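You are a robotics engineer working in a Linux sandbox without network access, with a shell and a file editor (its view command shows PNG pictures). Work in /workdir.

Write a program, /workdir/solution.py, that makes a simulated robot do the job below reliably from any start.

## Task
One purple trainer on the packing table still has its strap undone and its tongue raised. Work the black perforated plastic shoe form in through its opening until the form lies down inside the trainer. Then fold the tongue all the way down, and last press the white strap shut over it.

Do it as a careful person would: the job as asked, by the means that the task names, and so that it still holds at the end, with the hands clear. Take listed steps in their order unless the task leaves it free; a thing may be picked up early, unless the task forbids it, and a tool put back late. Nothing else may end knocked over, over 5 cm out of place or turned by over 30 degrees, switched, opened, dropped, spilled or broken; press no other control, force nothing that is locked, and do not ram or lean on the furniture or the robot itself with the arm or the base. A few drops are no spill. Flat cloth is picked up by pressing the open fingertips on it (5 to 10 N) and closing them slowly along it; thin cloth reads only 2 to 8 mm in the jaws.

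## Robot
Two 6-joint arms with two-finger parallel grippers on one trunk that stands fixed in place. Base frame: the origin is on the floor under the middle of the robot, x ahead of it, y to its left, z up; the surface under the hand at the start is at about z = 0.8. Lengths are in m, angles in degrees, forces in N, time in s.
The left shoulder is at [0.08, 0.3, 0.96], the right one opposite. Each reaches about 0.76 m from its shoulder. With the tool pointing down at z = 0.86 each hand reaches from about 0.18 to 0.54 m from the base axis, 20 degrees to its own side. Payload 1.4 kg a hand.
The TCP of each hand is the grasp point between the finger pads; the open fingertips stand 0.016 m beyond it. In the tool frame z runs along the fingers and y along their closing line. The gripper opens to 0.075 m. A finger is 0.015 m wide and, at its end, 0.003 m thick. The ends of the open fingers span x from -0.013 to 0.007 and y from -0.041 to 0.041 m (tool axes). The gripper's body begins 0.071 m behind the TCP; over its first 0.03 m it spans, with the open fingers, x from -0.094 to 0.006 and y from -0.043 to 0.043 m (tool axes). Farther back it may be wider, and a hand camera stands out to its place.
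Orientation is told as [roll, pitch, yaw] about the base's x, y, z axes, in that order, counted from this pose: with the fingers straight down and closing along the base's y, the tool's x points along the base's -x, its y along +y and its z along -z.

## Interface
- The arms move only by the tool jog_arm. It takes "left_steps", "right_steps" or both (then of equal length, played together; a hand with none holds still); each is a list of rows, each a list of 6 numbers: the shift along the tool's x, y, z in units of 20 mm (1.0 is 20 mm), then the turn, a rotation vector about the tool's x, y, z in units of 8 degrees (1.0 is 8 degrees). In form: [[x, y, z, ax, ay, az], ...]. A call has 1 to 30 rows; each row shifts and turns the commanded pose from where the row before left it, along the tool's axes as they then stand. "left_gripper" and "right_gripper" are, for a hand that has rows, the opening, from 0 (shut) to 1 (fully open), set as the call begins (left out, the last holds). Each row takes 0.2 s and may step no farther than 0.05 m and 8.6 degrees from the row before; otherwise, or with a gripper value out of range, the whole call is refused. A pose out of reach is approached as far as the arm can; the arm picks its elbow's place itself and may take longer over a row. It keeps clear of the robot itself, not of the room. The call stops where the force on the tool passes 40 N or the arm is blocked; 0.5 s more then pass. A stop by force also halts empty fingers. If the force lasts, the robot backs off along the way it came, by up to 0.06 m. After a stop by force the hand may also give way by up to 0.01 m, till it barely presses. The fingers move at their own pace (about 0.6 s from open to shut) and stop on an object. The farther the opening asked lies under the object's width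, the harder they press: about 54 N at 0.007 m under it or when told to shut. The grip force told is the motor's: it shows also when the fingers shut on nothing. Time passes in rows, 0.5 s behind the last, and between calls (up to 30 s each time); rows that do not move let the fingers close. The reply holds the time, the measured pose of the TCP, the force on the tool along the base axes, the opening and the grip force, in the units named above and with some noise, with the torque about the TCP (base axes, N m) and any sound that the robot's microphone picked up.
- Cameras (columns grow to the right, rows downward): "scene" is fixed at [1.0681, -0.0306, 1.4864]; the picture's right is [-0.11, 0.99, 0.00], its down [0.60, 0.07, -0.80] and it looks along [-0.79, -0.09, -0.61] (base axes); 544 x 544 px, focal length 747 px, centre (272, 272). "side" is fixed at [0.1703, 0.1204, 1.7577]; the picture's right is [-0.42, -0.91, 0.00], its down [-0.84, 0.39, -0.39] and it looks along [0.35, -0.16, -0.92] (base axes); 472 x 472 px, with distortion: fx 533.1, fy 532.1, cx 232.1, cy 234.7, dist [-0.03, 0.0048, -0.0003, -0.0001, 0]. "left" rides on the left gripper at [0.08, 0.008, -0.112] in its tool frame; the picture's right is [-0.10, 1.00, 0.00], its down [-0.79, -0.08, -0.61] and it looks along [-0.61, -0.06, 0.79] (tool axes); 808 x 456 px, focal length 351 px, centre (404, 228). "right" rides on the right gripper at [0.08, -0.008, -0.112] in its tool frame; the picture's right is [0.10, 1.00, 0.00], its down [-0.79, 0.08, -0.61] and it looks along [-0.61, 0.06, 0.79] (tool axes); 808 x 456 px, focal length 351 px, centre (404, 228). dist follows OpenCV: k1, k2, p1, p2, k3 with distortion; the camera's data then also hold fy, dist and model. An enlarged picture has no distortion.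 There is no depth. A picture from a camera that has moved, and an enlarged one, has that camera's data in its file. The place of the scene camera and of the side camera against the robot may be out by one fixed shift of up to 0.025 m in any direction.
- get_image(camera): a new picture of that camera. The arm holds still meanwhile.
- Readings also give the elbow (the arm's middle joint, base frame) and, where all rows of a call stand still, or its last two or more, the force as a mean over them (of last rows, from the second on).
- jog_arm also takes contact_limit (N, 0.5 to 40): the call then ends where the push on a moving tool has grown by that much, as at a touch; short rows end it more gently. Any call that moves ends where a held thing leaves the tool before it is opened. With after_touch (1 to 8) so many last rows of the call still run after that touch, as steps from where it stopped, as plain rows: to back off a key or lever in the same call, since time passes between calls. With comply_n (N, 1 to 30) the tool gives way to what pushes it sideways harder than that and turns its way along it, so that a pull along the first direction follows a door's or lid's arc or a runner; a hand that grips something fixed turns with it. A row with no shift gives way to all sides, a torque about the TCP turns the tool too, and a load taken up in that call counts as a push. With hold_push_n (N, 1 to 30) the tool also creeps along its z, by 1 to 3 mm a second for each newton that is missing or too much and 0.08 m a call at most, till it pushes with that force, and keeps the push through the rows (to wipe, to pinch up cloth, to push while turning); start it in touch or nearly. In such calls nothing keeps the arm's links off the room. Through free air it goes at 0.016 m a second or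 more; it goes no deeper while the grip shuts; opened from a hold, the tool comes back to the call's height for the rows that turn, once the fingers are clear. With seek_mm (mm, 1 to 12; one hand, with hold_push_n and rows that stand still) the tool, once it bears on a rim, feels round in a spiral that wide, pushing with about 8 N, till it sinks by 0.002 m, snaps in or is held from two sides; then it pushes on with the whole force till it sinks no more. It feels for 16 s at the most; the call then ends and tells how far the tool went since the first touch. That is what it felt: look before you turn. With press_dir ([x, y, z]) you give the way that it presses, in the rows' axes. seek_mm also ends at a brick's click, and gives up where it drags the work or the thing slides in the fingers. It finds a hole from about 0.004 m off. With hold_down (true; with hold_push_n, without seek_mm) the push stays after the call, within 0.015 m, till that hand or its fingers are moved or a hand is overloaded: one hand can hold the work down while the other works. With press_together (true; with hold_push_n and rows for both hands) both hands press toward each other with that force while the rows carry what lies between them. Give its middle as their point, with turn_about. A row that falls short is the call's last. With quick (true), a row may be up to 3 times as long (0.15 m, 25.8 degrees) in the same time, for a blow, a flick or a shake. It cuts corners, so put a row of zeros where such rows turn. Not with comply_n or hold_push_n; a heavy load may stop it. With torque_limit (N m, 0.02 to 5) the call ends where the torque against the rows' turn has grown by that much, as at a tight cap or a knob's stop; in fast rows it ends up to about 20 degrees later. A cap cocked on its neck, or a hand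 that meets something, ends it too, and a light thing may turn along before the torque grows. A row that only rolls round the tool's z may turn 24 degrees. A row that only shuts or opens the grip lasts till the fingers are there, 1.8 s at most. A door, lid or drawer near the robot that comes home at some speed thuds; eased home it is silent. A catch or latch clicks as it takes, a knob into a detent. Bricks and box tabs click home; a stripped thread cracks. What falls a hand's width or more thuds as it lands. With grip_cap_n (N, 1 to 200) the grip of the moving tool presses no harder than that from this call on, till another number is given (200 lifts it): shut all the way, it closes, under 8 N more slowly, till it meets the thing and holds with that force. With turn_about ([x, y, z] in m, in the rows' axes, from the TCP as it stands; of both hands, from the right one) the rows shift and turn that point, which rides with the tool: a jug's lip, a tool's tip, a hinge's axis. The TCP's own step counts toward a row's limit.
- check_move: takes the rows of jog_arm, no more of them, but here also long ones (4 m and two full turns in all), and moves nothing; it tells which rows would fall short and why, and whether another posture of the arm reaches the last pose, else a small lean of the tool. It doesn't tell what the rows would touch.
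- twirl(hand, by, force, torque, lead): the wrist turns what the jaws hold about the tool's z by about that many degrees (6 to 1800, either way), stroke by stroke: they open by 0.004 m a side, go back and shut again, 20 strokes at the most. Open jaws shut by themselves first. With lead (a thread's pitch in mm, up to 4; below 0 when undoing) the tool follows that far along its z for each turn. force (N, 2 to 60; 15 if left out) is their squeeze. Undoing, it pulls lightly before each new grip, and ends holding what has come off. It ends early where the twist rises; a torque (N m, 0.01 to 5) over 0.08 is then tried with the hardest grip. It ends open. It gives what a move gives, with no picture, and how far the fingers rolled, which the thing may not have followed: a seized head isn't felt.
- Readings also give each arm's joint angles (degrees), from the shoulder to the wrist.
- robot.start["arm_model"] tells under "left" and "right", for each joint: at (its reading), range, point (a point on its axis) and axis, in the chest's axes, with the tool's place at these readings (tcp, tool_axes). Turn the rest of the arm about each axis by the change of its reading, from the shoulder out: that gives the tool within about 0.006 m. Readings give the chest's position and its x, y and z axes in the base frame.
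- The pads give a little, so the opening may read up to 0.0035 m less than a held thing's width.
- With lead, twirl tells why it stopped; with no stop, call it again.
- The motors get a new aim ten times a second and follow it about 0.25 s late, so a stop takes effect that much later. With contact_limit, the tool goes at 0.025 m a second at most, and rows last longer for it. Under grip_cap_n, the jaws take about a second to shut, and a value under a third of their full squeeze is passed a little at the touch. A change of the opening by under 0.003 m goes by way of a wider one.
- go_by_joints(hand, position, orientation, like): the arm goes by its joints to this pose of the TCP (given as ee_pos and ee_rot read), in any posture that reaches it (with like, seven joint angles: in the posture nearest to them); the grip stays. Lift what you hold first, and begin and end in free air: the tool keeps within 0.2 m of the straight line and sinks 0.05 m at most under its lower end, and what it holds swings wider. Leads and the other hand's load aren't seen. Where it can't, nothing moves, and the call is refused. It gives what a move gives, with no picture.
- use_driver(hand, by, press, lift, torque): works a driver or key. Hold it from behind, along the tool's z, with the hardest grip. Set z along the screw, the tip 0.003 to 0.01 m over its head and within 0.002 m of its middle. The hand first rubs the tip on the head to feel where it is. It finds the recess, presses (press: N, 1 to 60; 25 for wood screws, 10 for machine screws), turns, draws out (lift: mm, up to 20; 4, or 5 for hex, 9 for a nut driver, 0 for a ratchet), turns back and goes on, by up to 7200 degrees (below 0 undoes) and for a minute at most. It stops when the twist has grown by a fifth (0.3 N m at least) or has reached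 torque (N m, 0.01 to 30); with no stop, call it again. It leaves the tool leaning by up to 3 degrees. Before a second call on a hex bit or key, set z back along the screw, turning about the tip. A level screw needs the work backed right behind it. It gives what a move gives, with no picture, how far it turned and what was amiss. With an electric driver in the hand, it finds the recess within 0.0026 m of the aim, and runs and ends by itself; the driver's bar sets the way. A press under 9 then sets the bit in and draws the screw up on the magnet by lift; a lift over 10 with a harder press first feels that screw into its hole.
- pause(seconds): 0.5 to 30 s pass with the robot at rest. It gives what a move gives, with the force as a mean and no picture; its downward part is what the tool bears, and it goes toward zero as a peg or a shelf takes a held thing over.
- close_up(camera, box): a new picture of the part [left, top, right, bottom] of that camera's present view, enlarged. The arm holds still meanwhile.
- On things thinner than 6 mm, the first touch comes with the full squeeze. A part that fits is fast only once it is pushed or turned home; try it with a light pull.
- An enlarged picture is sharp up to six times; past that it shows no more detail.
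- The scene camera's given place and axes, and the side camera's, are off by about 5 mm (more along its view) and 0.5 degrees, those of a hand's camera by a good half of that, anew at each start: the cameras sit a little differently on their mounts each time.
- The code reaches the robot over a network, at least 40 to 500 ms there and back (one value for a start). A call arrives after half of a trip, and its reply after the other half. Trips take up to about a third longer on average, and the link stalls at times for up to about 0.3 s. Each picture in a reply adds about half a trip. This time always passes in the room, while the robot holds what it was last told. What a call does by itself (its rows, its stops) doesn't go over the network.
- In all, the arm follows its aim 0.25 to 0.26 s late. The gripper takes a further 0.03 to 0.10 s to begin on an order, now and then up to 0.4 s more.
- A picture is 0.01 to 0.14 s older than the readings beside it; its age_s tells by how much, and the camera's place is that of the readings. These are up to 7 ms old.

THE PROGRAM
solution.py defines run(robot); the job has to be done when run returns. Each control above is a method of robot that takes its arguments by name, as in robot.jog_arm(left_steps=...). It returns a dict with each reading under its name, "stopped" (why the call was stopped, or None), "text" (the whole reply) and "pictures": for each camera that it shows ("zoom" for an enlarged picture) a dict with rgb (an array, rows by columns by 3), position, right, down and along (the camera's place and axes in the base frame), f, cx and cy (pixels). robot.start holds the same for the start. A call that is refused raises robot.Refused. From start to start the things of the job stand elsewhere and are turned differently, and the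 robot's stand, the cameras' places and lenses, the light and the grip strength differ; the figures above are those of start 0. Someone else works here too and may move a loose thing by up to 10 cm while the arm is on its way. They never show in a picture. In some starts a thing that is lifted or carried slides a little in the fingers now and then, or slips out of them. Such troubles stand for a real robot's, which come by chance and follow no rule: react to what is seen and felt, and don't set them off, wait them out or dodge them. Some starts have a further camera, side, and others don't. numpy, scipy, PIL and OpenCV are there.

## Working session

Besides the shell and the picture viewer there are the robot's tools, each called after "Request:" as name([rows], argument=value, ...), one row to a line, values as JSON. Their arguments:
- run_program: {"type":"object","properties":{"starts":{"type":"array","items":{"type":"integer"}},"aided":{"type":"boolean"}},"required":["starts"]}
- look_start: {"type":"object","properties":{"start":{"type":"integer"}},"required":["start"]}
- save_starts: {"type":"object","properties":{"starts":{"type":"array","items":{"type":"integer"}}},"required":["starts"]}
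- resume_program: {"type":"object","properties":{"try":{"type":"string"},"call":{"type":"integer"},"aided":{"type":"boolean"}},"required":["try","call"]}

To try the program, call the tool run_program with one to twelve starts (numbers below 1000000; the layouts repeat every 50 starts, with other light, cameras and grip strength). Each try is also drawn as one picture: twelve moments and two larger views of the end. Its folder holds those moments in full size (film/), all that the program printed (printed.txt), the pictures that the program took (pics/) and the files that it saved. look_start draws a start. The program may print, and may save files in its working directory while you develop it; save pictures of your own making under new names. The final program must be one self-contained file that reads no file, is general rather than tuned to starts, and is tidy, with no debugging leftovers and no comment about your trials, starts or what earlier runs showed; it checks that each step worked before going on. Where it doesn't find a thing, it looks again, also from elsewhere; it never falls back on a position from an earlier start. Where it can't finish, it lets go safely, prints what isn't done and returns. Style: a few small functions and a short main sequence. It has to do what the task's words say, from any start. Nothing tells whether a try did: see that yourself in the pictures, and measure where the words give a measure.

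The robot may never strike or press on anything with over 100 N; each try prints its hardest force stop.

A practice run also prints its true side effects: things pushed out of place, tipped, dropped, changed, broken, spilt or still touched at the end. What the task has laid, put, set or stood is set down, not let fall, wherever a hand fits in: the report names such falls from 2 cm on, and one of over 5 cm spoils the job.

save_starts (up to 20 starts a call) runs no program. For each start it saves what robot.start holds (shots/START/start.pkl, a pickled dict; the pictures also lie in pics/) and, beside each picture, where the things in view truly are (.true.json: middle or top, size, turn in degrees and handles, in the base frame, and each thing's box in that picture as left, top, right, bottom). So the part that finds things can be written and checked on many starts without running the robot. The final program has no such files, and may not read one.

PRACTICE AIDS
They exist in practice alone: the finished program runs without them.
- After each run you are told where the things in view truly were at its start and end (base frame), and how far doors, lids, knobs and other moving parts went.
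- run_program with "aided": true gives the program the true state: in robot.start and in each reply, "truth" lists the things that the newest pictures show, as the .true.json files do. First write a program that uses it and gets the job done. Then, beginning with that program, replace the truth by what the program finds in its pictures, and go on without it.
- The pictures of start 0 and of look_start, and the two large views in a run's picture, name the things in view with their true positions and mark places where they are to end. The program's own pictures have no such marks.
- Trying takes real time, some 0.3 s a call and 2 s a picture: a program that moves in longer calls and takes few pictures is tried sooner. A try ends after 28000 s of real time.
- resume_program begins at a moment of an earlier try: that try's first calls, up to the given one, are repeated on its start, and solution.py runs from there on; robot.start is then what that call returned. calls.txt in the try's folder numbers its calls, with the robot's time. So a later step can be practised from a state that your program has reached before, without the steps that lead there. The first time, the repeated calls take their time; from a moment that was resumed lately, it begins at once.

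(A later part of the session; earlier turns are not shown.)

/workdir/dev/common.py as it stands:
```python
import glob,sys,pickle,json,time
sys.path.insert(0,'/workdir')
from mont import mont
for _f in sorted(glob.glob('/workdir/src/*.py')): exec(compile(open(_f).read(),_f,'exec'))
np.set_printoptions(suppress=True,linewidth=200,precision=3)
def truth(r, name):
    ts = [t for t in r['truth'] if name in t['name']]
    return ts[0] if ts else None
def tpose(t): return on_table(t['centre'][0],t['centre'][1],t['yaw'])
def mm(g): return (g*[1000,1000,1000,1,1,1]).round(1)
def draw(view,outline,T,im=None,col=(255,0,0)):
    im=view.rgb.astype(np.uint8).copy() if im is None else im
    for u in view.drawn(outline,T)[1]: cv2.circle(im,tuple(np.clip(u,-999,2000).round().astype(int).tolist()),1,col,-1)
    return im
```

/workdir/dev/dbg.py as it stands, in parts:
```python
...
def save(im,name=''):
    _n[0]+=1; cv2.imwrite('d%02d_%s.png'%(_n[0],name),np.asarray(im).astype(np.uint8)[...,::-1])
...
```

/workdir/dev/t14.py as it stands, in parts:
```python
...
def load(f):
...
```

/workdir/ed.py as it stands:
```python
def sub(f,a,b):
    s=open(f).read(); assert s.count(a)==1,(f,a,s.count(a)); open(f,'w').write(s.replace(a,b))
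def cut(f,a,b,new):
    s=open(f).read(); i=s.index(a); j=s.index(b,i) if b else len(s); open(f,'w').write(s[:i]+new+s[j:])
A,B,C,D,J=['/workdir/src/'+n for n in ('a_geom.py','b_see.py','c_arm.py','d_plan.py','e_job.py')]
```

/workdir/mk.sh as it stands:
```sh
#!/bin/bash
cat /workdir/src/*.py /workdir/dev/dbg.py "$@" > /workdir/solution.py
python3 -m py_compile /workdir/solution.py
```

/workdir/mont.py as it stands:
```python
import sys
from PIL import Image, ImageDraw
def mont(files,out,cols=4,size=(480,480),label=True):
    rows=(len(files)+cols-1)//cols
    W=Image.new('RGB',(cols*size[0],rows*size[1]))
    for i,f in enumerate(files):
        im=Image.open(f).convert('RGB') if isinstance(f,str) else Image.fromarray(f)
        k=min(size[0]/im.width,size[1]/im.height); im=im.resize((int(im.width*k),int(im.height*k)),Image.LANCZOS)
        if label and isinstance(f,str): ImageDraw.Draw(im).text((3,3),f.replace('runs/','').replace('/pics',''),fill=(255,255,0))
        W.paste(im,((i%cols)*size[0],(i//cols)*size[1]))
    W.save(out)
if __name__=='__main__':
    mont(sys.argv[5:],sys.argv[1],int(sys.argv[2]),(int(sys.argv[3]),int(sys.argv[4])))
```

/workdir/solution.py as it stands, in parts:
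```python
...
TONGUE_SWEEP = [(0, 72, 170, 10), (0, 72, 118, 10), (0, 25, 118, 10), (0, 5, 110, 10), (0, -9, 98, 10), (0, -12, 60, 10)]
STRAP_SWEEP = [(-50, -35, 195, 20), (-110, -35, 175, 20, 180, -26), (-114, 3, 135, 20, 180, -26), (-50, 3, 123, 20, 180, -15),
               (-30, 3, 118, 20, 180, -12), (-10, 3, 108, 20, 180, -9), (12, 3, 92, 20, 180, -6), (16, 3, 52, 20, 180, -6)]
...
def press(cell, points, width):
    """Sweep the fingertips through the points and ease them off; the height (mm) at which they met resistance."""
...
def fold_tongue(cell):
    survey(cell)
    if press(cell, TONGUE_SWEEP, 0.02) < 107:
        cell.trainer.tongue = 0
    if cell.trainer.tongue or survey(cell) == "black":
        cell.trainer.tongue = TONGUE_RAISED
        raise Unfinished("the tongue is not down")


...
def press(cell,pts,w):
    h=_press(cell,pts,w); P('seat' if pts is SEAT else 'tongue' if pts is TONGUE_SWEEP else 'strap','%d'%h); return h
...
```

```bash
cd /workdir && cat > e_.py <<'E'
from ed import *
sub(J,'''STRAP_SWEEP = [(-50''','''TONGUE_PAT = [(0, -6, 120, 10), (0, -6, 62, 10)]
STRAP_SWEEP = [(-50''')
sub(J,'''    if press(cell, TONGUE_SWEEP, 0.02) < 107:
''','''    if press(cell, TONGUE_SWEEP, 0.02) < 107 and press(cell, TONGUE_PAT, 0.01) < 107:
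''')
E
python3 e_.py; cat src/*.py > solution.py; python3 -m py_compile solution.py; python3 dev/smoke.py 2 2>&1 | tail -1 | cut -c1-200; head -c 300 solution.py; tail -12 solution.py; grep -n 'truth\|open(\|imwrite' solution.py
```

```text
{'the shoe form does not lie in the trainer': 1, 'the fingers have missed the trainer': 1, 'the arm was stopped on its way': 3, 'the trainer is not where it was': 3, 'the shoe form is not where it was
"""Put the shoe form into the open trainer, fold its tongue down and press its strap shut."""
from collections import namedtuple
from itertools import product

import cv2
import numpy as np
from numpy.linalg import inv, norm
from scipy.interpolate import CubicSpline, PchipInterpolator
from scipy.ndi                cell.right.grip(0.02)
    return False


def run(robot):
    cell = Cell(robot)
    steps = [insert_form, fold_tongue, press_strap]
    while steps and attempt(steps[0], cell):
        steps.pop(0)
    steps += [step for step in (put_trainer_back, clear_hands) if not attempt(step, cell)]
    if steps:
        print("Not done:", ", ".join(step.__name__ for step in steps))
```

Request:
run_program(starts=[20,21,22,23,24,25,26,27,28,29])

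```text
start 20: the program ran to its end; ended at 331 s after 143 calls; force stops 0; side effects: none; picture: runs/066_start20/film.png
truly, at the start (base frame, m): small shoe form middle [0.483, 0.06, 0.818], turned 2.0 degrees; small purple right trainer middle [0.52, -0.259, 0.852], turned 60.0 degrees; shoe tongue middle [0.492, -0.242, 0.903], turned to 75.0 degrees (shut 0.0, open 75.0); hook-and-loop strap middle [0.488, -0.309, 0.882], turned to 88.0 degrees (shut 0.0, open 88.0); strap end middle [0.478, -0.326, 0.936], turned to 70.4 degrees (shut 0.0, open 70.0); inner side of the collar middle [0.536, -0.3, 0.871], turned to -0.0 degrees (shut 0.0, open 28.0); outer side of the collar middle [0.564, -0.251, 0.871], turned to -0.0 degrees (shut 0.0, open 28.0); check card middle [0.68, 0.14, 0.8], turned -88.0 degrees; top drawer middle [0.612, 0.53, 0.661], slid to 0.0 (shut 0.0, open 0.415); crepe rubber block middle [0.66, 0.01, 0.81], turned -78.0 degrees; outer side of the collar middle [0.715, -0.429, 0.871], turned to -0.0 degrees (shut 0.0, open 28.0); rubber stamp middle [0.82, 0.19, 0.838], turned -85.0 degrees
truly, at the end (base frame, m): small shoe form middle [0.505, -0.249, 0.839], turned 57.0 degrees; small purple right trainer middle [0.519, -0.259, 0.852], turned 59.0 degrees; shoe tongue middle [0.523, -0.261, 0.879], turned to -0.0 degrees (shut 0.0, open 75.0); hook-and-loop strap middle [0.508, -0.272, 0.883], turned to -0.0 degrees (shut 0.0, open 88.0); inner side of the collar middle [0.534, -0.3, 0.871], turned to -0.0 degrees (shut 0.0, open 28.0); strap end middle [0.533, -0.23, 0.869], turned to -0.0 degrees (shut 0.0, open 70.0); outer side of the collar middle [0.562, -0.251, 0.871], turned to -0.0 degrees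 (shut 0.0, open 28.0)
truly, parts that move: shoe tongue turns from 0 (shut) to 75 (open) degrees: 75 at the start, -0 to 75 on the way, -0 at the end; hook-and-loop strap turns from 0 (shut) to 88 (open) degrees: 88 at the start, -0 to 88 on the way, -0 at the end; strap end turns from 0 (shut) to 70 (open) degrees: 70.4 at the start, -0 to 70.4 on the way, -0 at the end; inner side of the collar turns from 0 (shut) to 28 (open) degrees: -0 at the start, -0 to -0 on the way, -0 at the end; outer side of the collar turns from 0 (shut) to 28 (open) degrees: -0 at the start, -0 to -0 on the way, -0 at the end; top drawer slides from 0 (shut) to 415 (open) mm: 0 at the start, 0 to 0 on the way, 0 at the end; outer side of the collar turns from 0 (shut) to 28 (open) degrees: -0 at the start, -0 to -0 on the way, -0 at the end; outer side of the collar turns from 0 (shut) to 28 (open) degrees: -0 at the start, -0 to -0 on the way, -0 at the end

start 21: the program ran to its end; ended at 306 s after 128 calls; force stops 0; side effects: none; picture: runs/066_start21/film.png
truly, at the start (base frame, m): small shoe form middle [0.444, 0.152, 0.818], turned -149.0 degrees; small purple right trainer middle [0.556, -0.106, 0.852], turned -158.0 degrees; shoe tongue middle [0.568, -0.136, 0.903], turned to 75.0 degrees (shut 0.0, open 75.0); hook-and-loop strap middle [0.613, -0.086, 0.882], turned to 88.0 degrees (shut 0.0, open 88.0); outer side of the collar middle [0.517, -0.085, 0.871], turned to -0.0 degrees (shut 0.0, open 28.0); inner side of the collar middle [0.57, -0.064, 0.871], turned to -0.0 degrees (shut 0.0, open 28.0); strap end middle [0.632, -0.079, 0.936], turned to 70.4 degrees (shut 0.0, open 70.0); check card middle [0.73, 0.24, 0.8], turned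 -88.0 degrees; crepe rubber block middle [0.71, 0.11, 0.81], turned -78.0 degrees; small purple left trainer middle [0.801, -0.355, 0.852], turned -86.0 degrees
truly, at the end (base frame, m): small shoe form middle [0.567, -0.111, 0.84], turned -157.0 degrees; small purple right trainer middle [0.566, -0.104, 0.852], turned -155.0 degrees; shoe tongue middle [0.563, -0.1, 0.879], turned to -0.0 degrees (shut 0.0, open 75.0); hook-and-loop strap middle [0.582, -0.099, 0.883], turned to -0.0 degrees (shut 0.0, open 88.0)
truly, parts that move: shoe tongue turns from 0 (shut) to 75 (open) degrees: 75 at the start, -0 to 75 on the way, -0 at the end; hook-and-loop strap turns from 0 (shut) to 88 (open) degrees: 88 at the start, -0 to 88 on the way, -0 at the end; outer side of the collar turns from 0 (shut) to 28 (open) degrees: -0 at the start, -0 to -0 on the way, -0 at the end; inner side of the collar turns from 0 (shut) to 28 (open) degrees: -0 at the start, -0 to 14 on the way, -0 at the end; strap end turns from 0 (shut) to 70 (open) degrees: 70.4 at the start, -0 to 70.4 on the way, -0 at the end; shoe tongue turns from 0 (shut) to 75 (open) degrees: 75 at the start, 75 to 75 on the way, 75 at the end; inner side of the collar turns from 0 (shut) to 28 (open) degrees: -0 at the start, -0 to -0 on the way, -0 at the end; strap end turns from 0 (shut) to 70 (open) degrees: 70.4 at the start, 70.4 to 70.4 on the way, 70.4 at the end

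start 22: the program ran to its end; ended at 300 s after 147 calls; force stops 0; side effects: none; picture: runs/066_start22/film.png
truly, at the start (base frame, m): small shoe form middle [0.478, 0.079, 0.818], turned 49.0 degrees; small purple right trainer middle [0.636, -0.245, 0.852], turned -171.0 degrees; shoe tongue middle [0.641, -0.278, 0.903], turned to 75.0 degrees (shut 0.0, open 75.0); hook-and-loop strap middle [0.695, -0.238, 0.882], turned to 88.0 degrees (shut 0.0, open 88.0); outer side of the collar middle [0.602, -0.217, 0.871], turned to -0.0 degrees (shut 0.0, open 28.0); inner side of the collar middle [0.658, -0.207, 0.871], turned to -0.0 degrees (shut 0.0, open 28.0); strap end middle [0.716, -0.236, 0.936], turned to 70.4 degrees (shut 0.0, open 70.0); check card middle [0.73, 0.14, 0.8], turned -88.0 degrees; outer side of the collar middle [0.765, -0.429, 0.871], turned to -0.0 degrees (shut 0.0, open 28.0); inner side of the collar middle [0.77, -0.485, 0.871], turned to -0.0 degrees (shut 0.0, open 28.0); top drawer middle [0.662, 0.53, 0.661], slid to 0.0 (shut 0.0, open 0.415); strap end middle [0.802, -0.423, 0.869], turned to -0.0 degrees (shut 0.0, open 70.0); shoe tongue middle [0.797, -0.455, 0.879], turned to -0.0 degrees (shut 0.0, open 75.0); small purple left trainer middle [0.801, -0.455, 0.852], turned -86.0 degrees; crepe rubber block middle [0.71, 0.01, 0.81], turned -78.0 degrees; hook-and-loop strap middle [0.805, -0.472, 0.883], turned to -0.0 degrees (shut 0.0, open 88.0)
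truly, at the end (base frame, m): small shoe form middle [0.622, -0.246, 0.84], turned -165.0 degrees; small purple right trainer middle [0.623, -0.241, 0.852], turned -171.0 degrees; shoe tongue middle [0.622, -0.237, 0.879], turned to -0.0 degrees (shut 0.0, open 75.0); hook-and-loop strap middle [0.64, -0.241, 0.883], turned to -0.0 degrees (shut 0.0, open 88.0); strap end middle [0.592, -0.249, 0.869], turned to -0.0 degrees (shut 0.0, open 70.0); outer side of the collar middle [0.59, -0.213, 0.871], turned to -0.0 degrees (shut 0.0, open 28.0)
truly, parts that move: shoe tongue turns from 0 (shut) to 75 (open) degrees: 75 at the start, 75 to 75 on the way, 75 at the end; hook-and-loop strap turns from 0 (shut) to 88 (open) degrees: 88 at the start, 88 to 88 on the way, 88 at the end; outer side of the collar turns from 0 (shut) to 28 (open) degrees: -0 at the start, -0 to -0 on the way, -0 at the end; inner side of the collar turns from 0 (shut) to 28 (open) degrees: -0 at the start, -0 to -0 on the way, -0 at the end; strap end turns from 0 (shut) to 70 (open) degrees: 70.4 at the start, 70.4 to 70.4 on the way, 70.4 at the end; outer side of the collar turns from 0 (shut) to 28 (open) degrees: -0 at the start, -0 to -0 on the way, -0 at the end; inner side of the collar turns from 0 (shut) to 28 (open) degrees: -0 at the start, -0 to -0 on the way, -0 at the end; top drawer slides from 0 (shut) to 415 (open) mm: 0 at the start, 0 to 0 on the way, 0 at the end

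start 23: the program ran to its end; ended at 292 s after 140 calls; force stops 0; side effects: none; picture: runs/066_start23/film.png
truly, at the start (base frame, m): small shoe form middle [0.564, 0.209, 0.818], turned 80.0 degrees; small purple right trainer middle [0.492, -0.16, 0.852], turned -170.0 degrees; shoe tongue middle [0.497, -0.193, 0.903], turned to 75.0 degrees (shut 0.0, open 75.0); hook-and-loop strap middle [0.551, -0.152, 0.882], turned to 88.0 degrees (shut 0.0, open 88.0); outer side of the collar middle [0.458, -0.132, 0.871], turned to -0.0 degrees (shut 0.0, open 28.0); inner side of the collar middle [0.513, -0.122, 0.871], turned to -0.0 degrees (shut 0.0, open 28.0); strap end middle [0.571, -0.149, 0.936], turned to 70.4 degrees (shut 0.0, open 70.0); check card middle [0.73, 0.19, 0.8], turned -88.0 degrees; outer side of the collar middle [0.765, -0.379, 0.871], turned to -0.0 degrees (shut 0.0, open 28.0); crepe rubber block middle [0.71, 0.06, 0.81], turned -78.0 degrees; strap end middle [0.802, -0.373, 0.869], turned to -0.0 degrees (shut 0.0, open 70.0); shoe tongue middle [0.797, -0.405, 0.879], turned to -0.0 degrees (shut 0.0, open 75.0); small purple left trainer middle [0.801, -0.405, 0.852], turned -86.0 degrees; top drawer middle [0.662, 0.58, 0.661], slid to 0.0 (shut 0.0, open 0.415)
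truly, at the end (base frame, m): small shoe form middle [0.494, -0.179, 0.84], turned -171.0 degrees; small purple right trainer middle [0.492, -0.172, 0.852], turned -170.0 degrees; shoe tongue middle [0.491, -0.167, 0.879], turned to -0.0 degrees (shut 0.0, open 75.0); hook-and-loop strap middle [0.51, -0.171, 0.883], turned to -0.0 degrees (shut 0.0, open 88.0); strap end middle [0.461, -0.18, 0.869], turned to -0.0 degrees (shut 0.0, open 70.0); outer side of the collar middle [0.458, -0.143, 0.871], turned to -0.0 degrees (shut 0.0, open 28.0); inner side of the collar middle [0.514, -0.134, 0.871], turned to -0.0 degrees (shut 0.0, open 28.0)
truly, parts that move: shoe tongue turns from 0 (shut) to 75 (open) degrees: 75 at the start, 75 to 75 on the way, 75 at the end; hook-and-loop strap turns from 0 (shut) to 88 (open) degrees: 88 at the start, 0 to 88 on the way, -0 at the end; outer side of the collar turns from 0 (shut) to 28 (open) degrees: -0 at the start, -0 to -0 on the way, -0 at the end; inner side of the collar turns from 0 (shut) to 28 (open) degrees: -0 at the start, -0 to -0 on the way, -0 at the end; strap end turns from 0 (shut) to 70 (open) degrees: 70.4 at the start, 70.4 to 70.4 on the way, 70.4 at the end; outer side of the collar turns from 0 (shut) to 28 (open) degrees: -0 at the start, -0 to -0 on the way, -0 at the end; strap end turns from 0 (shut) to 70 (open) degrees: -0 at the start, -0 to -0 on the way, -0 at the end; shoe tongue turns from 0 (shut) to 75 (open) degrees: -0 at the start, -0 to -0 on the way, -0 at the end

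start 24: the program ran to its end; ended at 290 s after 133 calls; force stops 0; side effects: none; picture: runs/066_start24/film.png
truly, at the start (base frame, m): small shoe form middle [0.454, 0.09, 0.818], turned 162.0 degrees; small purple right trainer middle [0.539, -0.067, 0.852], turned -68.0 degrees; shoe tongue middle [0.569, -0.055, 0.903], turned to 75.0 degrees (shut 0.0, open 75.0); hook-and-loop strap middle [0.518, -0.01, 0.882], turned to 88.0 degrees (shut 0.0, open 88.0); outer side of the collar middle [0.518, -0.106, 0.871], turned to -0.0 degrees (shut 0.0, open 28.0); inner side of the collar middle [0.497, -0.054, 0.871], turned to -0.0 degrees (shut 0.0, open 28.0); strap end middle [0.511, 0.008, 0.936], turned to 70.4 degrees (shut 0.0, open 70.0); check card middle [0.73, 0.24, 0.8], turned -88.0 degrees; outer side of the collar middle [0.765, -0.329, 0.871], turned to -0.0 degrees (shut 0.0, open 28.0); crepe rubber block middle [0.71, 0.11, 0.81], turned -78.0 degrees; shoe tongue middle [0.797, -0.355, 0.879], turned to -0.0 degrees (shut 0.0, open 75.0); strap end middle [0.802, -0.323, 0.869], turned to -0.0 degrees (shut 0.0, open 70.0); small purple left trainer middle [0.801, -0.355, 0.852], turned -86.0 degrees
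truly, at the end (base frame, m): small shoe form middle [0.549, -0.08, 0.84], turned -59.0 degrees; small purple right trainer middle [0.54, -0.084, 0.852], turned -68.0 degrees; shoe tongue middle [0.536, -0.086, 0.879], turned to -0.0 degrees (shut 0.0, open 75.0); hook-and-loop strap middle [0.536, -0.067, 0.883], turned to -0.0 degrees (shut 0.0, open 88.0); outer side of the collar middle [0.519, -0.123, 0.871], turned to -0.0 degrees (shut 0.0, open 28.0)
truly, parts that move: shoe tongue turns from 0 (shut) to 75 (open) degrees: 75 at the start, 75 to 75 on the way, 75 at the end; hook-and-loop strap turns from 0 (shut) to 88 (open) degrees: 88 at the start, -0 to 88 on the way, -0 at the end; outer side of the collar turns from 0 (shut) to 28 (open) degrees: -0 at the start, -0 to -0 on the way, -0 at the end; inner side of the collar turns from 0 (shut) to 28 (open) degrees: -0 at the start, -0 to 1 on the way, -0 at the end; strap end turns from 0 (shut) to 70 (open) degrees: 70.4 at the start, 70.4 to 70.4 on the way, 70.4 at the end; outer side of the collar turns from 0 (shut) to 28 (open) degrees: -0 at the start, -0 to -0 on the way, -0 at the end; shoe tongue turns from 0 (shut) to 75 (open) degrees: -0 at the start, -0 to -0 on the way, -0 at the end; strap end turns from 0 (shut) to 70 (open) degrees: -0 at the start, -0 to -0 on the way, -0 at the end

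start 25: the program ran to its end; ended at 321 s after 154 calls; force stops 0; side effects: none; picture: runs/066_start25/film.png
truly, at the start (base frame, m): small shoe form middle [0.573, 0.249, 0.818], turned -101.0 degrees; small purple right trainer middle [0.643, -0.072, 0.852], turned 158.0 degrees; shoe tongue middle [0.63, -0.103, 0.903], turned to 75.0 degrees (shut 0.0, open 75.0); hook-and-loop strap middle [0.698, -0.097, 0.882], turned to 88.0 degrees (shut 0.0, open 88.0); check card middle [0.73, 0.24, 0.8], turned -88.0 degrees; outer side of the collar middle [0.629, -0.03, 0.871], turned to -0.0 degrees (shut 0.0, open 28.0); outer side of the collar middle [0.765, -0.329, 0.871], turned to -0.0 degrees (shut 0.0, open 28.0); crepe rubber block middle [0.71, 0.11, 0.81], turned -78.0 degrees; strap end middle [0.716, -0.105, 0.936], turned to 70.4 degrees (shut 0.0, open 70.0); inner side of the collar middle [0.681, -0.051, 0.871], turned to -0.0 degrees (shut 0.0, open 28.0); inner side of the collar middle [0.77, -0.385, 0.871], turned to -0.0 degrees (shut 0.0, open 28.0); shoe tongue middle [0.797, -0.355, 0.879], turned to -0.0 degrees (shut 0.0, open 75.0); strap end middle [0.802, -0.323, 0.869], turned to -0.0 degrees (shut 0.0, open 70.0); small purple left trainer middle [0.801, -0.355, 0.852], turned -86.0 degrees
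truly, at the end (base frame, m): small shoe form middle [0.632, -0.101, 0.84], turned 158.0 degrees; small purple right trainer middle [0.637, -0.097, 0.852], turned 156.0 degrees; shoe tongue middle [0.639, -0.092, 0.879], turned to -0.0 degrees (shut 0.0, open 75.0); hook-and-loop strap middle [0.652, -0.106, 0.883], turned to -0.0 degrees (shut 0.0, open 88.0)
truly, parts that move: shoe tongue turns from 0 (shut) to 75 (open) degrees: 75 at the start, 75 to 75 on the way, 75 at the end; hook-and-loop strap turns from 0 (shut) to 88 (open) degrees: 88 at the start, -0 to 88 on the way, -0 at the end; outer side of the collar turns from 0 (shut) to 28 (open) degrees: -0 at the start, -0 to -0 on the way, -0 at the end; outer side of the collar turns from 0 (shut) to 28 (open) degrees: -0 at the start, -0 to -0 on the way, -0 at the end; strap end turns from 0 (shut) to 70 (open) degrees: 70.4 at the start, 70.4 to 70.4 on the way, 70.4 at the end; inner side of the collar turns from 0 (shut) to 28 (open) degrees: -0 at the start, -0 to -0 on the way, -0 at the end; inner side of the collar turns from 0 (shut) to 28 (open) degrees: -0 at the start, -0 to -0 on the way, -0 at the end; shoe tongue turns from 0 (shut) to 75 (open) degrees: -0 at the start, -0 to -0 on the way, -0 at the end

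start 26: the program ran to its end; ended at 269 s after 140 calls; force stops 0; side effects: none; picture: runs/066_start26/film.png
truly, at the start (base frame, m): small shoe form middle [0.456, -0.052, 0.818], turned 132.0 degrees; small purple right trainer middle [0.588, -0.231, 0.852], turned -178.0 degrees; shoe tongue middle [0.588, -0.264, 0.903], turned to 75.0 degrees (shut 0.0, open 75.0); hook-and-loop strap middle [0.647, -0.231, 0.882], turned to 88.0 degrees (shut 0.0, open 88.0); outer side of the collar middle [0.557, -0.199, 0.871], turned to -0.0 degrees (shut 0.0, open 28.0); inner side of the collar middle [0.614, -0.196, 0.871], turned to -0.0 degrees (shut 0.0, open 28.0); strap end middle [0.668, -0.231, 0.936], turned to 70.4 degrees (shut 0.0, open 70.0); check card middle [0.73, 0.14, 0.8], turned -88.0 degrees; outer side of the collar middle [0.765, -0.429, 0.871], turned to -0.0 degrees (shut 0.0, open 28.0); inner side of the collar middle [0.77, -0.485, 0.871], turned to -0.0 degrees (shut 0.0, open 28.0); top drawer middle [0.662, 0.53, 0.661], slid to 0.0 (shut 0.0, open 0.415); strap end middle [0.802, -0.423, 0.869], turned to -0.0 degrees (shut 0.0, open 70.0); shoe tongue middle [0.797, -0.455, 0.879], turned to -0.0 degrees (shut 0.0, open 75.0); small purple left trainer middle [0.801, -0.455, 0.852], turned -86.0 degrees; crepe rubber block middle [0.71, 0.01, 0.81], turned -78.0 degrees; hook-and-loop strap middle [0.805, -0.472, 0.883], turned to -0.0 degrees (shut 0.0, open 88.0)
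truly, at the end (base frame, m): small shoe form middle [0.588, -0.238, 0.84], turned 178.0 degrees; small purple right trainer middle [0.589, -0.233, 0.852], turned -176.0 degrees; shoe tongue middle [0.588, -0.229, 0.879], turned to -0.0 degrees (shut 0.0, open 75.0); hook-and-loop strap middle [0.606, -0.234, 0.883], turned to -0.0 degrees (shut 0.0, open 88.0); strap end middle [0.557, -0.238, 0.869], turned to -0.0 degrees (shut 0.0, open 70.0); outer side of the collar middle [0.557, -0.202, 0.871], turned to -0.0 degrees (shut 0.0, open 28.0)
truly, parts that move: shoe tongue turns from 0 (shut) to 75 (open) degrees: 75 at the start, 75 to 75 on the way, 75 at the end; hook-and-loop strap turns from 0 (shut) to 88 (open) degrees: 88 at the start, 88 to 88 on the way, 88 at the end; outer side of the collar turns from 0 (shut) to 28 (open) degrees: -0 at the start, -0 to -0 on the way, -0 at the end; inner side of the collar turns from 0 (shut) to 28 (open) degrees: -0 at the start, -0 to -0 on the way, -0 at the end; strap end turns from 0 (shut) to 70 (open) degrees: 70.4 at the start, 70.4 to 70.4 on the way, 70.4 at the end; outer side of the collar turns from 0 (shut) to 28 (open) degrees: -0 at the start, -0 to -0 on the way, -0 at the end; inner side of the collar turns from 0 (shut) to 28 (open) degrees: -0 at the start, -0 to -0 on the way, -0 at the end; top drawer slides from 0 (shut) to 415 (open) mm: 0 at the start, 0 to 0 on the way, 0 at the end

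start 27: the program ran to its end; ended at 313 s after 159 calls; force stops 0; side effects: none; picture: runs/066_start27/film.png
truly, at the start (base frame, m): small shoe form middle [0.51, 0.165, 0.818], turned -80.0 degrees; small purple right trainer middle [0.498, -0.158, 0.852], turned 156.0 degrees; shoe tongue middle [0.484, -0.188, 0.903], turned to 75.0 degrees (shut 0.0, open 75.0); hook-and-loop strap middle [0.552, -0.186, 0.882], turned to 88.0 degrees (shut 0.0, open 88.0); outer side of the collar middle [0.486, -0.116, 0.871], turned to -0.0 degrees (shut 0.0, open 28.0); strap end middle [0.57, -0.194, 0.936], turned to 70.4 degrees (shut 0.0, open 70.0); inner side of the collar middle [0.537, -0.139, 0.871], turned to -0.0 degrees (shut 0.0, open 28.0); check card middle [0.73, 0.24, 0.8], turned -88.0 degrees; crepe rubber block middle [0.71, 0.11, 0.81], turned -78.0 degrees; small purple left trainer middle [0.801, -0.355, 0.852], turned -86.0 degrees
truly, at the end (base frame, m): small shoe form middle [0.494, -0.186, 0.84], turned 155.0 degrees; small purple right trainer middle [0.498, -0.178, 0.852], turned 156.0 degrees; shoe tongue middle [0.499, -0.173, 0.879], turned to -0.0 degrees (shut 0.0, open 75.0); hook-and-loop strap middle [0.512, -0.187, 0.883], turned to -0.0 degrees (shut 0.0, open 88.0); strap end middle [0.467, -0.168, 0.869], turned to -0.0 degrees (shut 0.0, open 70.0); outer side of the collar middle [0.485, -0.135, 0.871], turned to -0.0 degrees (shut 0.0, open 28.0)
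truly, parts that move: shoe tongue turns from 0 (shut) to 75 (open) degrees: 75 at the start, -0 to 75 on the way, -0 at the end; hook-and-loop strap turns from 0 (shut) to 88 (open) degrees: 88 at the start, -0 to 88 on the way, -0 at the end; outer side of the collar turns from 0 (shut) to 28 (open) degrees: -0 at the start, -0 to 10.5 on the way, -0 at the end; strap end turns from 0 (shut) to 70 (open) degrees: 70.4 at the start, -0 to 70.4 on the way, -0 at the end; inner side of the collar turns from 0 (shut) to 28 (open) degrees: -0 at the start, -0 to 5.9 on the way, -0 at the end; shoe tongue turns from 0 (shut) to 75 (open) degrees: 75 at the start, 75 to 75 on the way, 75 at the end; hook-and-loop strap turns from 0 (shut) to 88 (open) degrees: 88 at the start, 88 to 88 on the way, 88 at the end; strap end turns from 0 (shut) to 70 (open) degrees: 70.4 at the start, 70.4 to 70.4 on the way, 70.4 at the end
insert_form: the shoe form is not where it was

start 28: the program ran to its end; ended at 372 s after 180 calls; force stops 0; side effects: none; picture: runs/066_start28/film.png
truly, at the start (base frame, m): small shoe form middle [0.493, 0.041, 0.818], turned -97.0 degrees; small purple right trainer middle [0.568, -0.181, 0.852], turned 146.0 degrees; shoe tongue middle [0.549, -0.207, 0.903], turned to 75.0 degrees (shut 0.0, open 75.0); hook-and-loop strap middle [0.616, -0.217, 0.882], turned to 88.0 degrees (shut 0.0, open 88.0); outer side of the collar middle [0.563, -0.137, 0.871], turned to -0.0 degrees (shut 0.0, open 28.0); inner side of the collar middle [0.61, -0.168, 0.871], turned to -0.0 degrees (shut 0.0, open 28.0); strap end middle [0.632, -0.228, 0.936], turned to 70.4 degrees (shut 0.0, open 70.0); check card middle [0.73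, 0.19, 0.8], turned -88.0 degrees; outer side of the collar middle [0.765, -0.379, 0.871], turned to -0.0 degrees (shut 0.0, open 28.0); crepe rubber block middle [0.71, 0.06, 0.81], turned -78.0 degrees; small purple left trainer middle [0.801, -0.405, 0.852], turned -86.0 degrees; top drawer middle [0.662, 0.58, 0.661], slid to 0.0 (shut 0.0, open 0.415)
truly, at the end (base frame, m): small shoe form middle [0.557, -0.193, 0.84], turned 143.0 degrees; small purple right trainer middle [0.565, -0.187, 0.852], turned 145.0 degrees; shoe tongue middle [0.567, -0.183, 0.879], turned to -0.0 degrees (shut 0.0, open 75.0); hook-and-loop strap middle [0.577, -0.199, 0.883], turned to -0.0 degrees (shut 0.0, open 88.0); strap end middle [0.537, -0.171, 0.869], turned to -0.0 degrees (shut 0.0, open 70.0)
truly, parts that move: shoe tongue turns from 0 (shut) to 75 (open) degrees: 75 at the start, -0 to 75 on the way, -0 at the end; hook-and-loop strap turns from 0 (shut) to 88 (open) degrees: 88 at the start, -0 to 88 on the way, -0 at the end; outer side of the collar turns from 0 (shut) to 28 (open) degrees: -0 at the start, -0 to -0 on the way, -0 at the end; inner side of the collar turns from 0 (shut) to 28 (open) degrees: -0 at the start, -0 to -0 on the way, -0 at the end; strap end turns from 0 (shut) to 70 (open) degrees: 70.4 at the start, -0 to 70.4 on the way, -0 at the end; outer side of the collar turns from 0 (shut) to 28 (open) degrees: -0 at the start, -0 to -0 on the way, -0 at the end; top drawer slides from 0 (shut) to 415 (open) mm: 0 at the start, 0 to 0 on the way, 0 at the end; shoe box lid turns from 0 (shut) to 125 (open) degrees: 108 at the start, 108 to 108 on the way, 108 at the end
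insert_form: the shoe form does not sit right in the fingers

start 29: the program ran to its end; ended at 484 s after 243 calls; force stops 0; side effects: none; picture: runs/066_start29/film.png
truly, at the start (base frame, m): small shoe form middle [0.494, 0.022, 0.818], turned 58.0 degrees; small purple right trainer middle [0.668, -0.175, 0.852], turned -165.0 degrees; shoe tongue middle [0.676, -0.207, 0.903], turned to 75.0 degrees (shut 0.0, open 75.0); hook-and-loop strap middle [0.726, -0.162, 0.882], turned to 88.0 degrees (shut 0.0, open 88.0); outer side of the collar middle [0.631, -0.151, 0.871], turned to -0.0 degrees (shut 0.0, open 28.0); inner side of the collar middle [0.685, -0.135, 0.871], turned to -0.0 degrees (shut 0.0, open 28.0); check card middle [0.73, 0.19, 0.8], turned -88.0 degrees; outer side of the collar middle [0.765, -0.379, 0.871], turned to -0.0 degrees (shut 0.0, open 28.0); strap end middle [0.746, -0.157, 0.936], turned to 70.4 degrees (shut 0.0, open 70.0); inner side of the collar middle [0.77, -0.435, 0.871], turned to -0.0 degrees (shut 0.0, open 28.0); crepe rubber block middle [0.71, 0.06, 0.81], turned -78.0 degrees; strap end middle [0.802, -0.373, 0.869], turned to -0.0 degrees (shut 0.0, open 70.0); shoe tongue middle [0.797, -0.405, 0.879], turned to -0.0 degrees (shut 0.0, open 75.0); small purple left trainer middle [0.801, -0.405, 0.852], turned -86.0 degrees; hook-and-loop strap middle [0.805, -0.422, 0.883], turned to -0.0 degrees (shut 0.0, open 88.0); top drawer middle [0.662, 0.58, 0.661], slid to 0.0 (shut 0.0, open 0.415)
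truly, at the end (base frame, m): small shoe form middle [0.674, -0.173, 0.84], turned -153.0 degrees; small purple right trainer middle [0.67, -0.165, 0.852], turned -153.0 degrees; shoe tongue middle [0.667, -0.161, 0.879], turned to -0.0 degrees (shut 0.0, open 75.0); hook-and-loop strap middle [0.686, -0.159, 0.883], turned to -0.0 degrees (shut 0.0, open 88.0)
truly, parts that move: shoe tongue turns from 0 (shut) to 75 (open) degrees: 75 at the start, 75 to 75 on the way, 75 at the end; hook-and-loop strap turns from 0 (shut) to 88 (open) degrees: 88 at the start, 88 to 88 on the way, 88 at the end; outer side of the collar turns from 0 (shut) to 28 (open) degrees: -0 at the start, -0 to -0 on the way, -0 at the end; inner side of the collar turns from 0 (shut) to 28 (open) degrees: -0 at the start, -0 to -0 on the way, -0 at the end; outer side of the collar turns from 0 (shut) to 28 (open) degrees: -0 at the start, -0 to -0 on the way, -0 at the end; strap end turns from 0 (shut) to 70 (open) degrees: 70.4 at the start, 70.4 to 70.4 on the way, 70.4 at the end; inner side of the collar turns from 0 (shut) to 28 (open) degrees: -0 at the start, -0 to -0 on the way, -0 at the end; strap end turns from 0 (shut) to 70 (open) degrees: -0 at the start, -0 to -0 on the way, -0 at the end
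insert_form: the shoe form does not sit right in the fingers
```

```bash
cd /workdir && ls runs/066_start28/pics | tr '\n' ' ' | sed 's/[0-9]*_[a-z]*\.json//g'; echo; ls runs/066_start29/pics | grep png| tr '\n' ' '; cat > lastpic.py <<'E'
import sys,glob,json,numpy as np
from PIL import Image,ImageDraw
run=sys.argv[1]; ds=sorted(glob.glob(f'runs/{run}_start*')); W,H=320,260
im=Image.new('RGB',(W*5,H*((len(ds)+4)//5)))
for k,d in enumerate(ds):
    best=None
    for f in sorted(glob.glob(d+'/pics/*_right.png')):
        j=json.load(open(f[:-3]+'json')); p=j['position']
        if p[1]<-.37 and p[2]>1.05 and abs(p[0]-.505)<.07 and j['along'][1]>.3: best=f
    t=Image.open(best).crop((180,0,640,374)).resize((W,H)); ImageDraw.Draw(t).text((4,4),d[-2:]+' '+best[-13:-10],fill='red'); im.paste(t,(k%5*W,k//5*H))
im.save('/tmp/m.png')
E
python3 lastpic.py 066
```

```text
 000_left.png  000_right.png  000_scene.png  000_side.png  005_side.png  009_right.png  014_right.png  027_side.png  031_left.png  036_left.png  055_right.png  059_right.png  062_right.png  074_right.png  076_right.png  077_right.png  090_right.png  094_side.png  098_right.png  102_right.png  116_right.png  120_right.png  123_right.png  133_right.png  135_right.png  136_right.png  147_right.png  158_right.png  177_right.png  178_zoom.png  182_right.png  183_zoom.png  195_right.png  196_zoom.png  199_right.png  202_right.png  212_right.png 
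000_left.png 000_right.png 000_scene.png 000_side.png 005_side.png 009_right.png 012_right.png 025_side.png 029_left.png 034_left.png 051_right.png 056_right.png 073_left.png 077_left.png 090_left.png 094_left.png 106_left.png 110_left.png 128_right.png 131_right.png 135_right.png 145_right.png 147_right.png 148_right.png 160_right.png 163_side.png 167_right.png 171_right.png 186_right.png 190_right.png 193_right.png 203_right.png 205_right.png 206_right.png 216_right.png 227_right.png 245_right.png 249_right.png 261_right.png 265_right.png 266_zoom.png 269_right.png 279_right.png 280_zoom.png 
```

View /tmp/m.png

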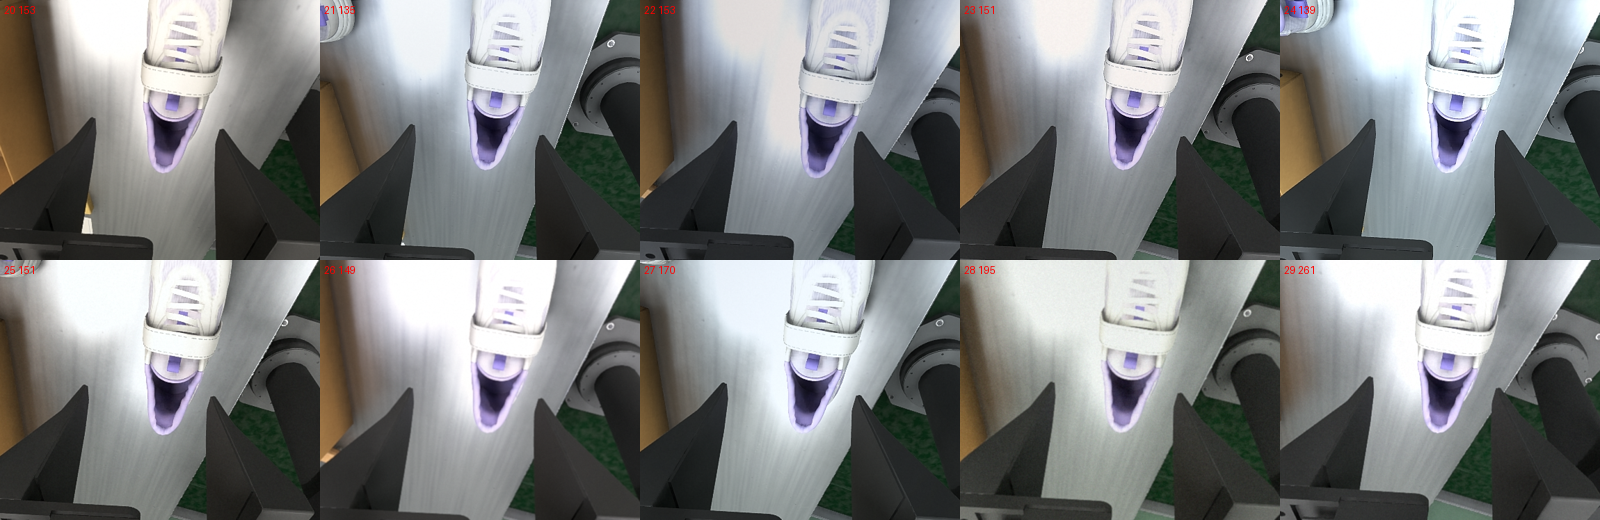

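```bash
cd /workdir && python3 mont.py /tmp/m.png 3 540 305 runs/066_start28/pics/{062,077,136}_right.png runs/066_start29/pics/{135,148,206}_right.png; cat runs/066_start28/printed.txt
```

```text
insert_form: the shoe form does not sit right in the fingers
```

View /tmp/m.png

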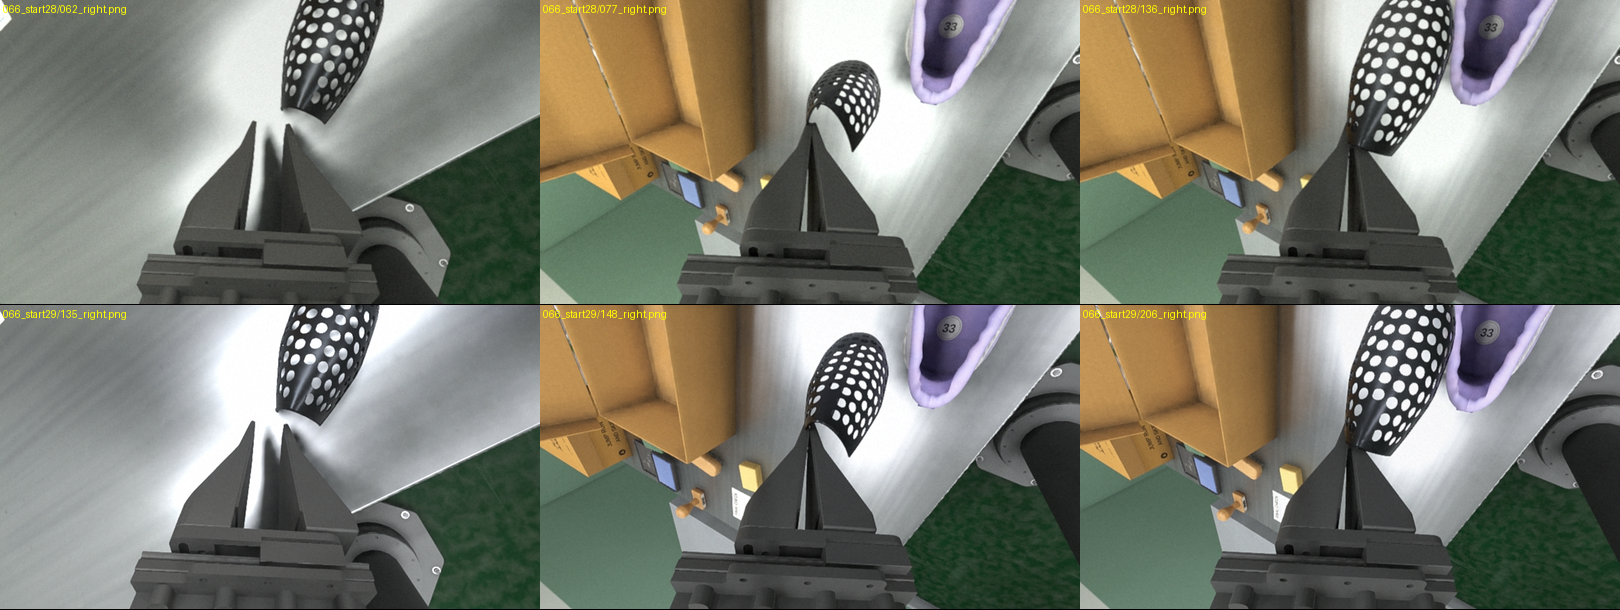

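View /workdir/runs/066_start29/film.png

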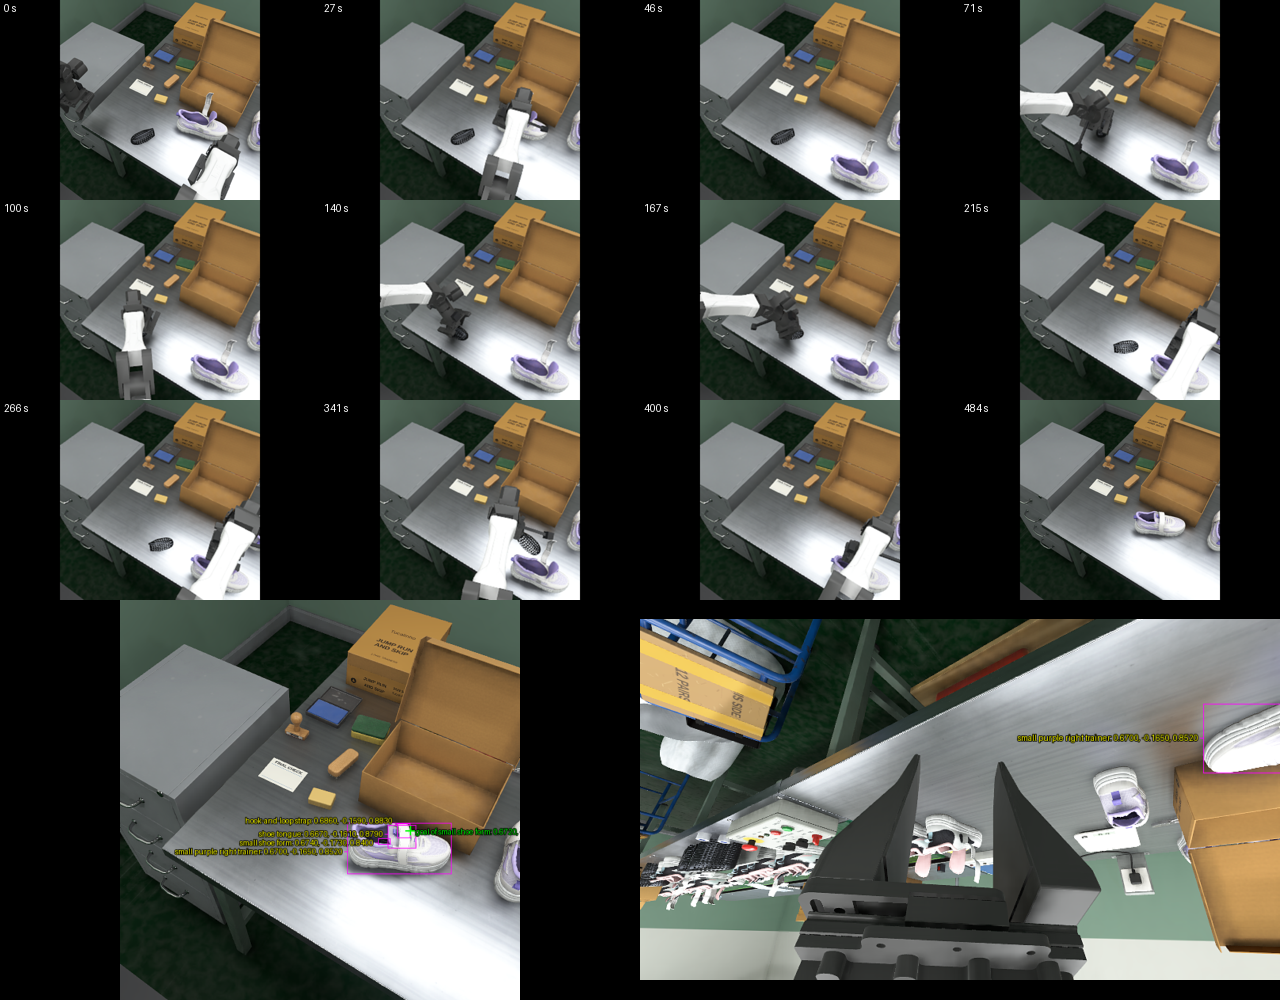

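```bash
cd /workdir && cp solution.py final_v1.py && cp -r src src_v1 && ./mk.sh dev/hook.py; sed -n '52,72p' runs/066_start28/calls.txt | tr '\n' ';'
```

```text
52 120.4 s jog_arm;53 121.5 s jog_arm;54 122.6 s jog_arm;55 125.5 s jog_arm;56 129.0 s jog_arm;57 129.2 s get_image;58 130.2 s jog_arm;59 130.4 s get_image;60 130.7 s get_image;61 137.6 s jog_arm;62 139.9 s jog_arm;63 142.1 s jog_arm;64 143.2 s jog_arm;65 145.1 s jog_arm;66 151.8 s jog_arm;67 153.4 s jog_arm;68 156.2 s jog_arm;69 157.3 s jog_arm;70 157.5 s get_image;71 164.7 s jog_arm;72 166.4 s jog_arm;
```

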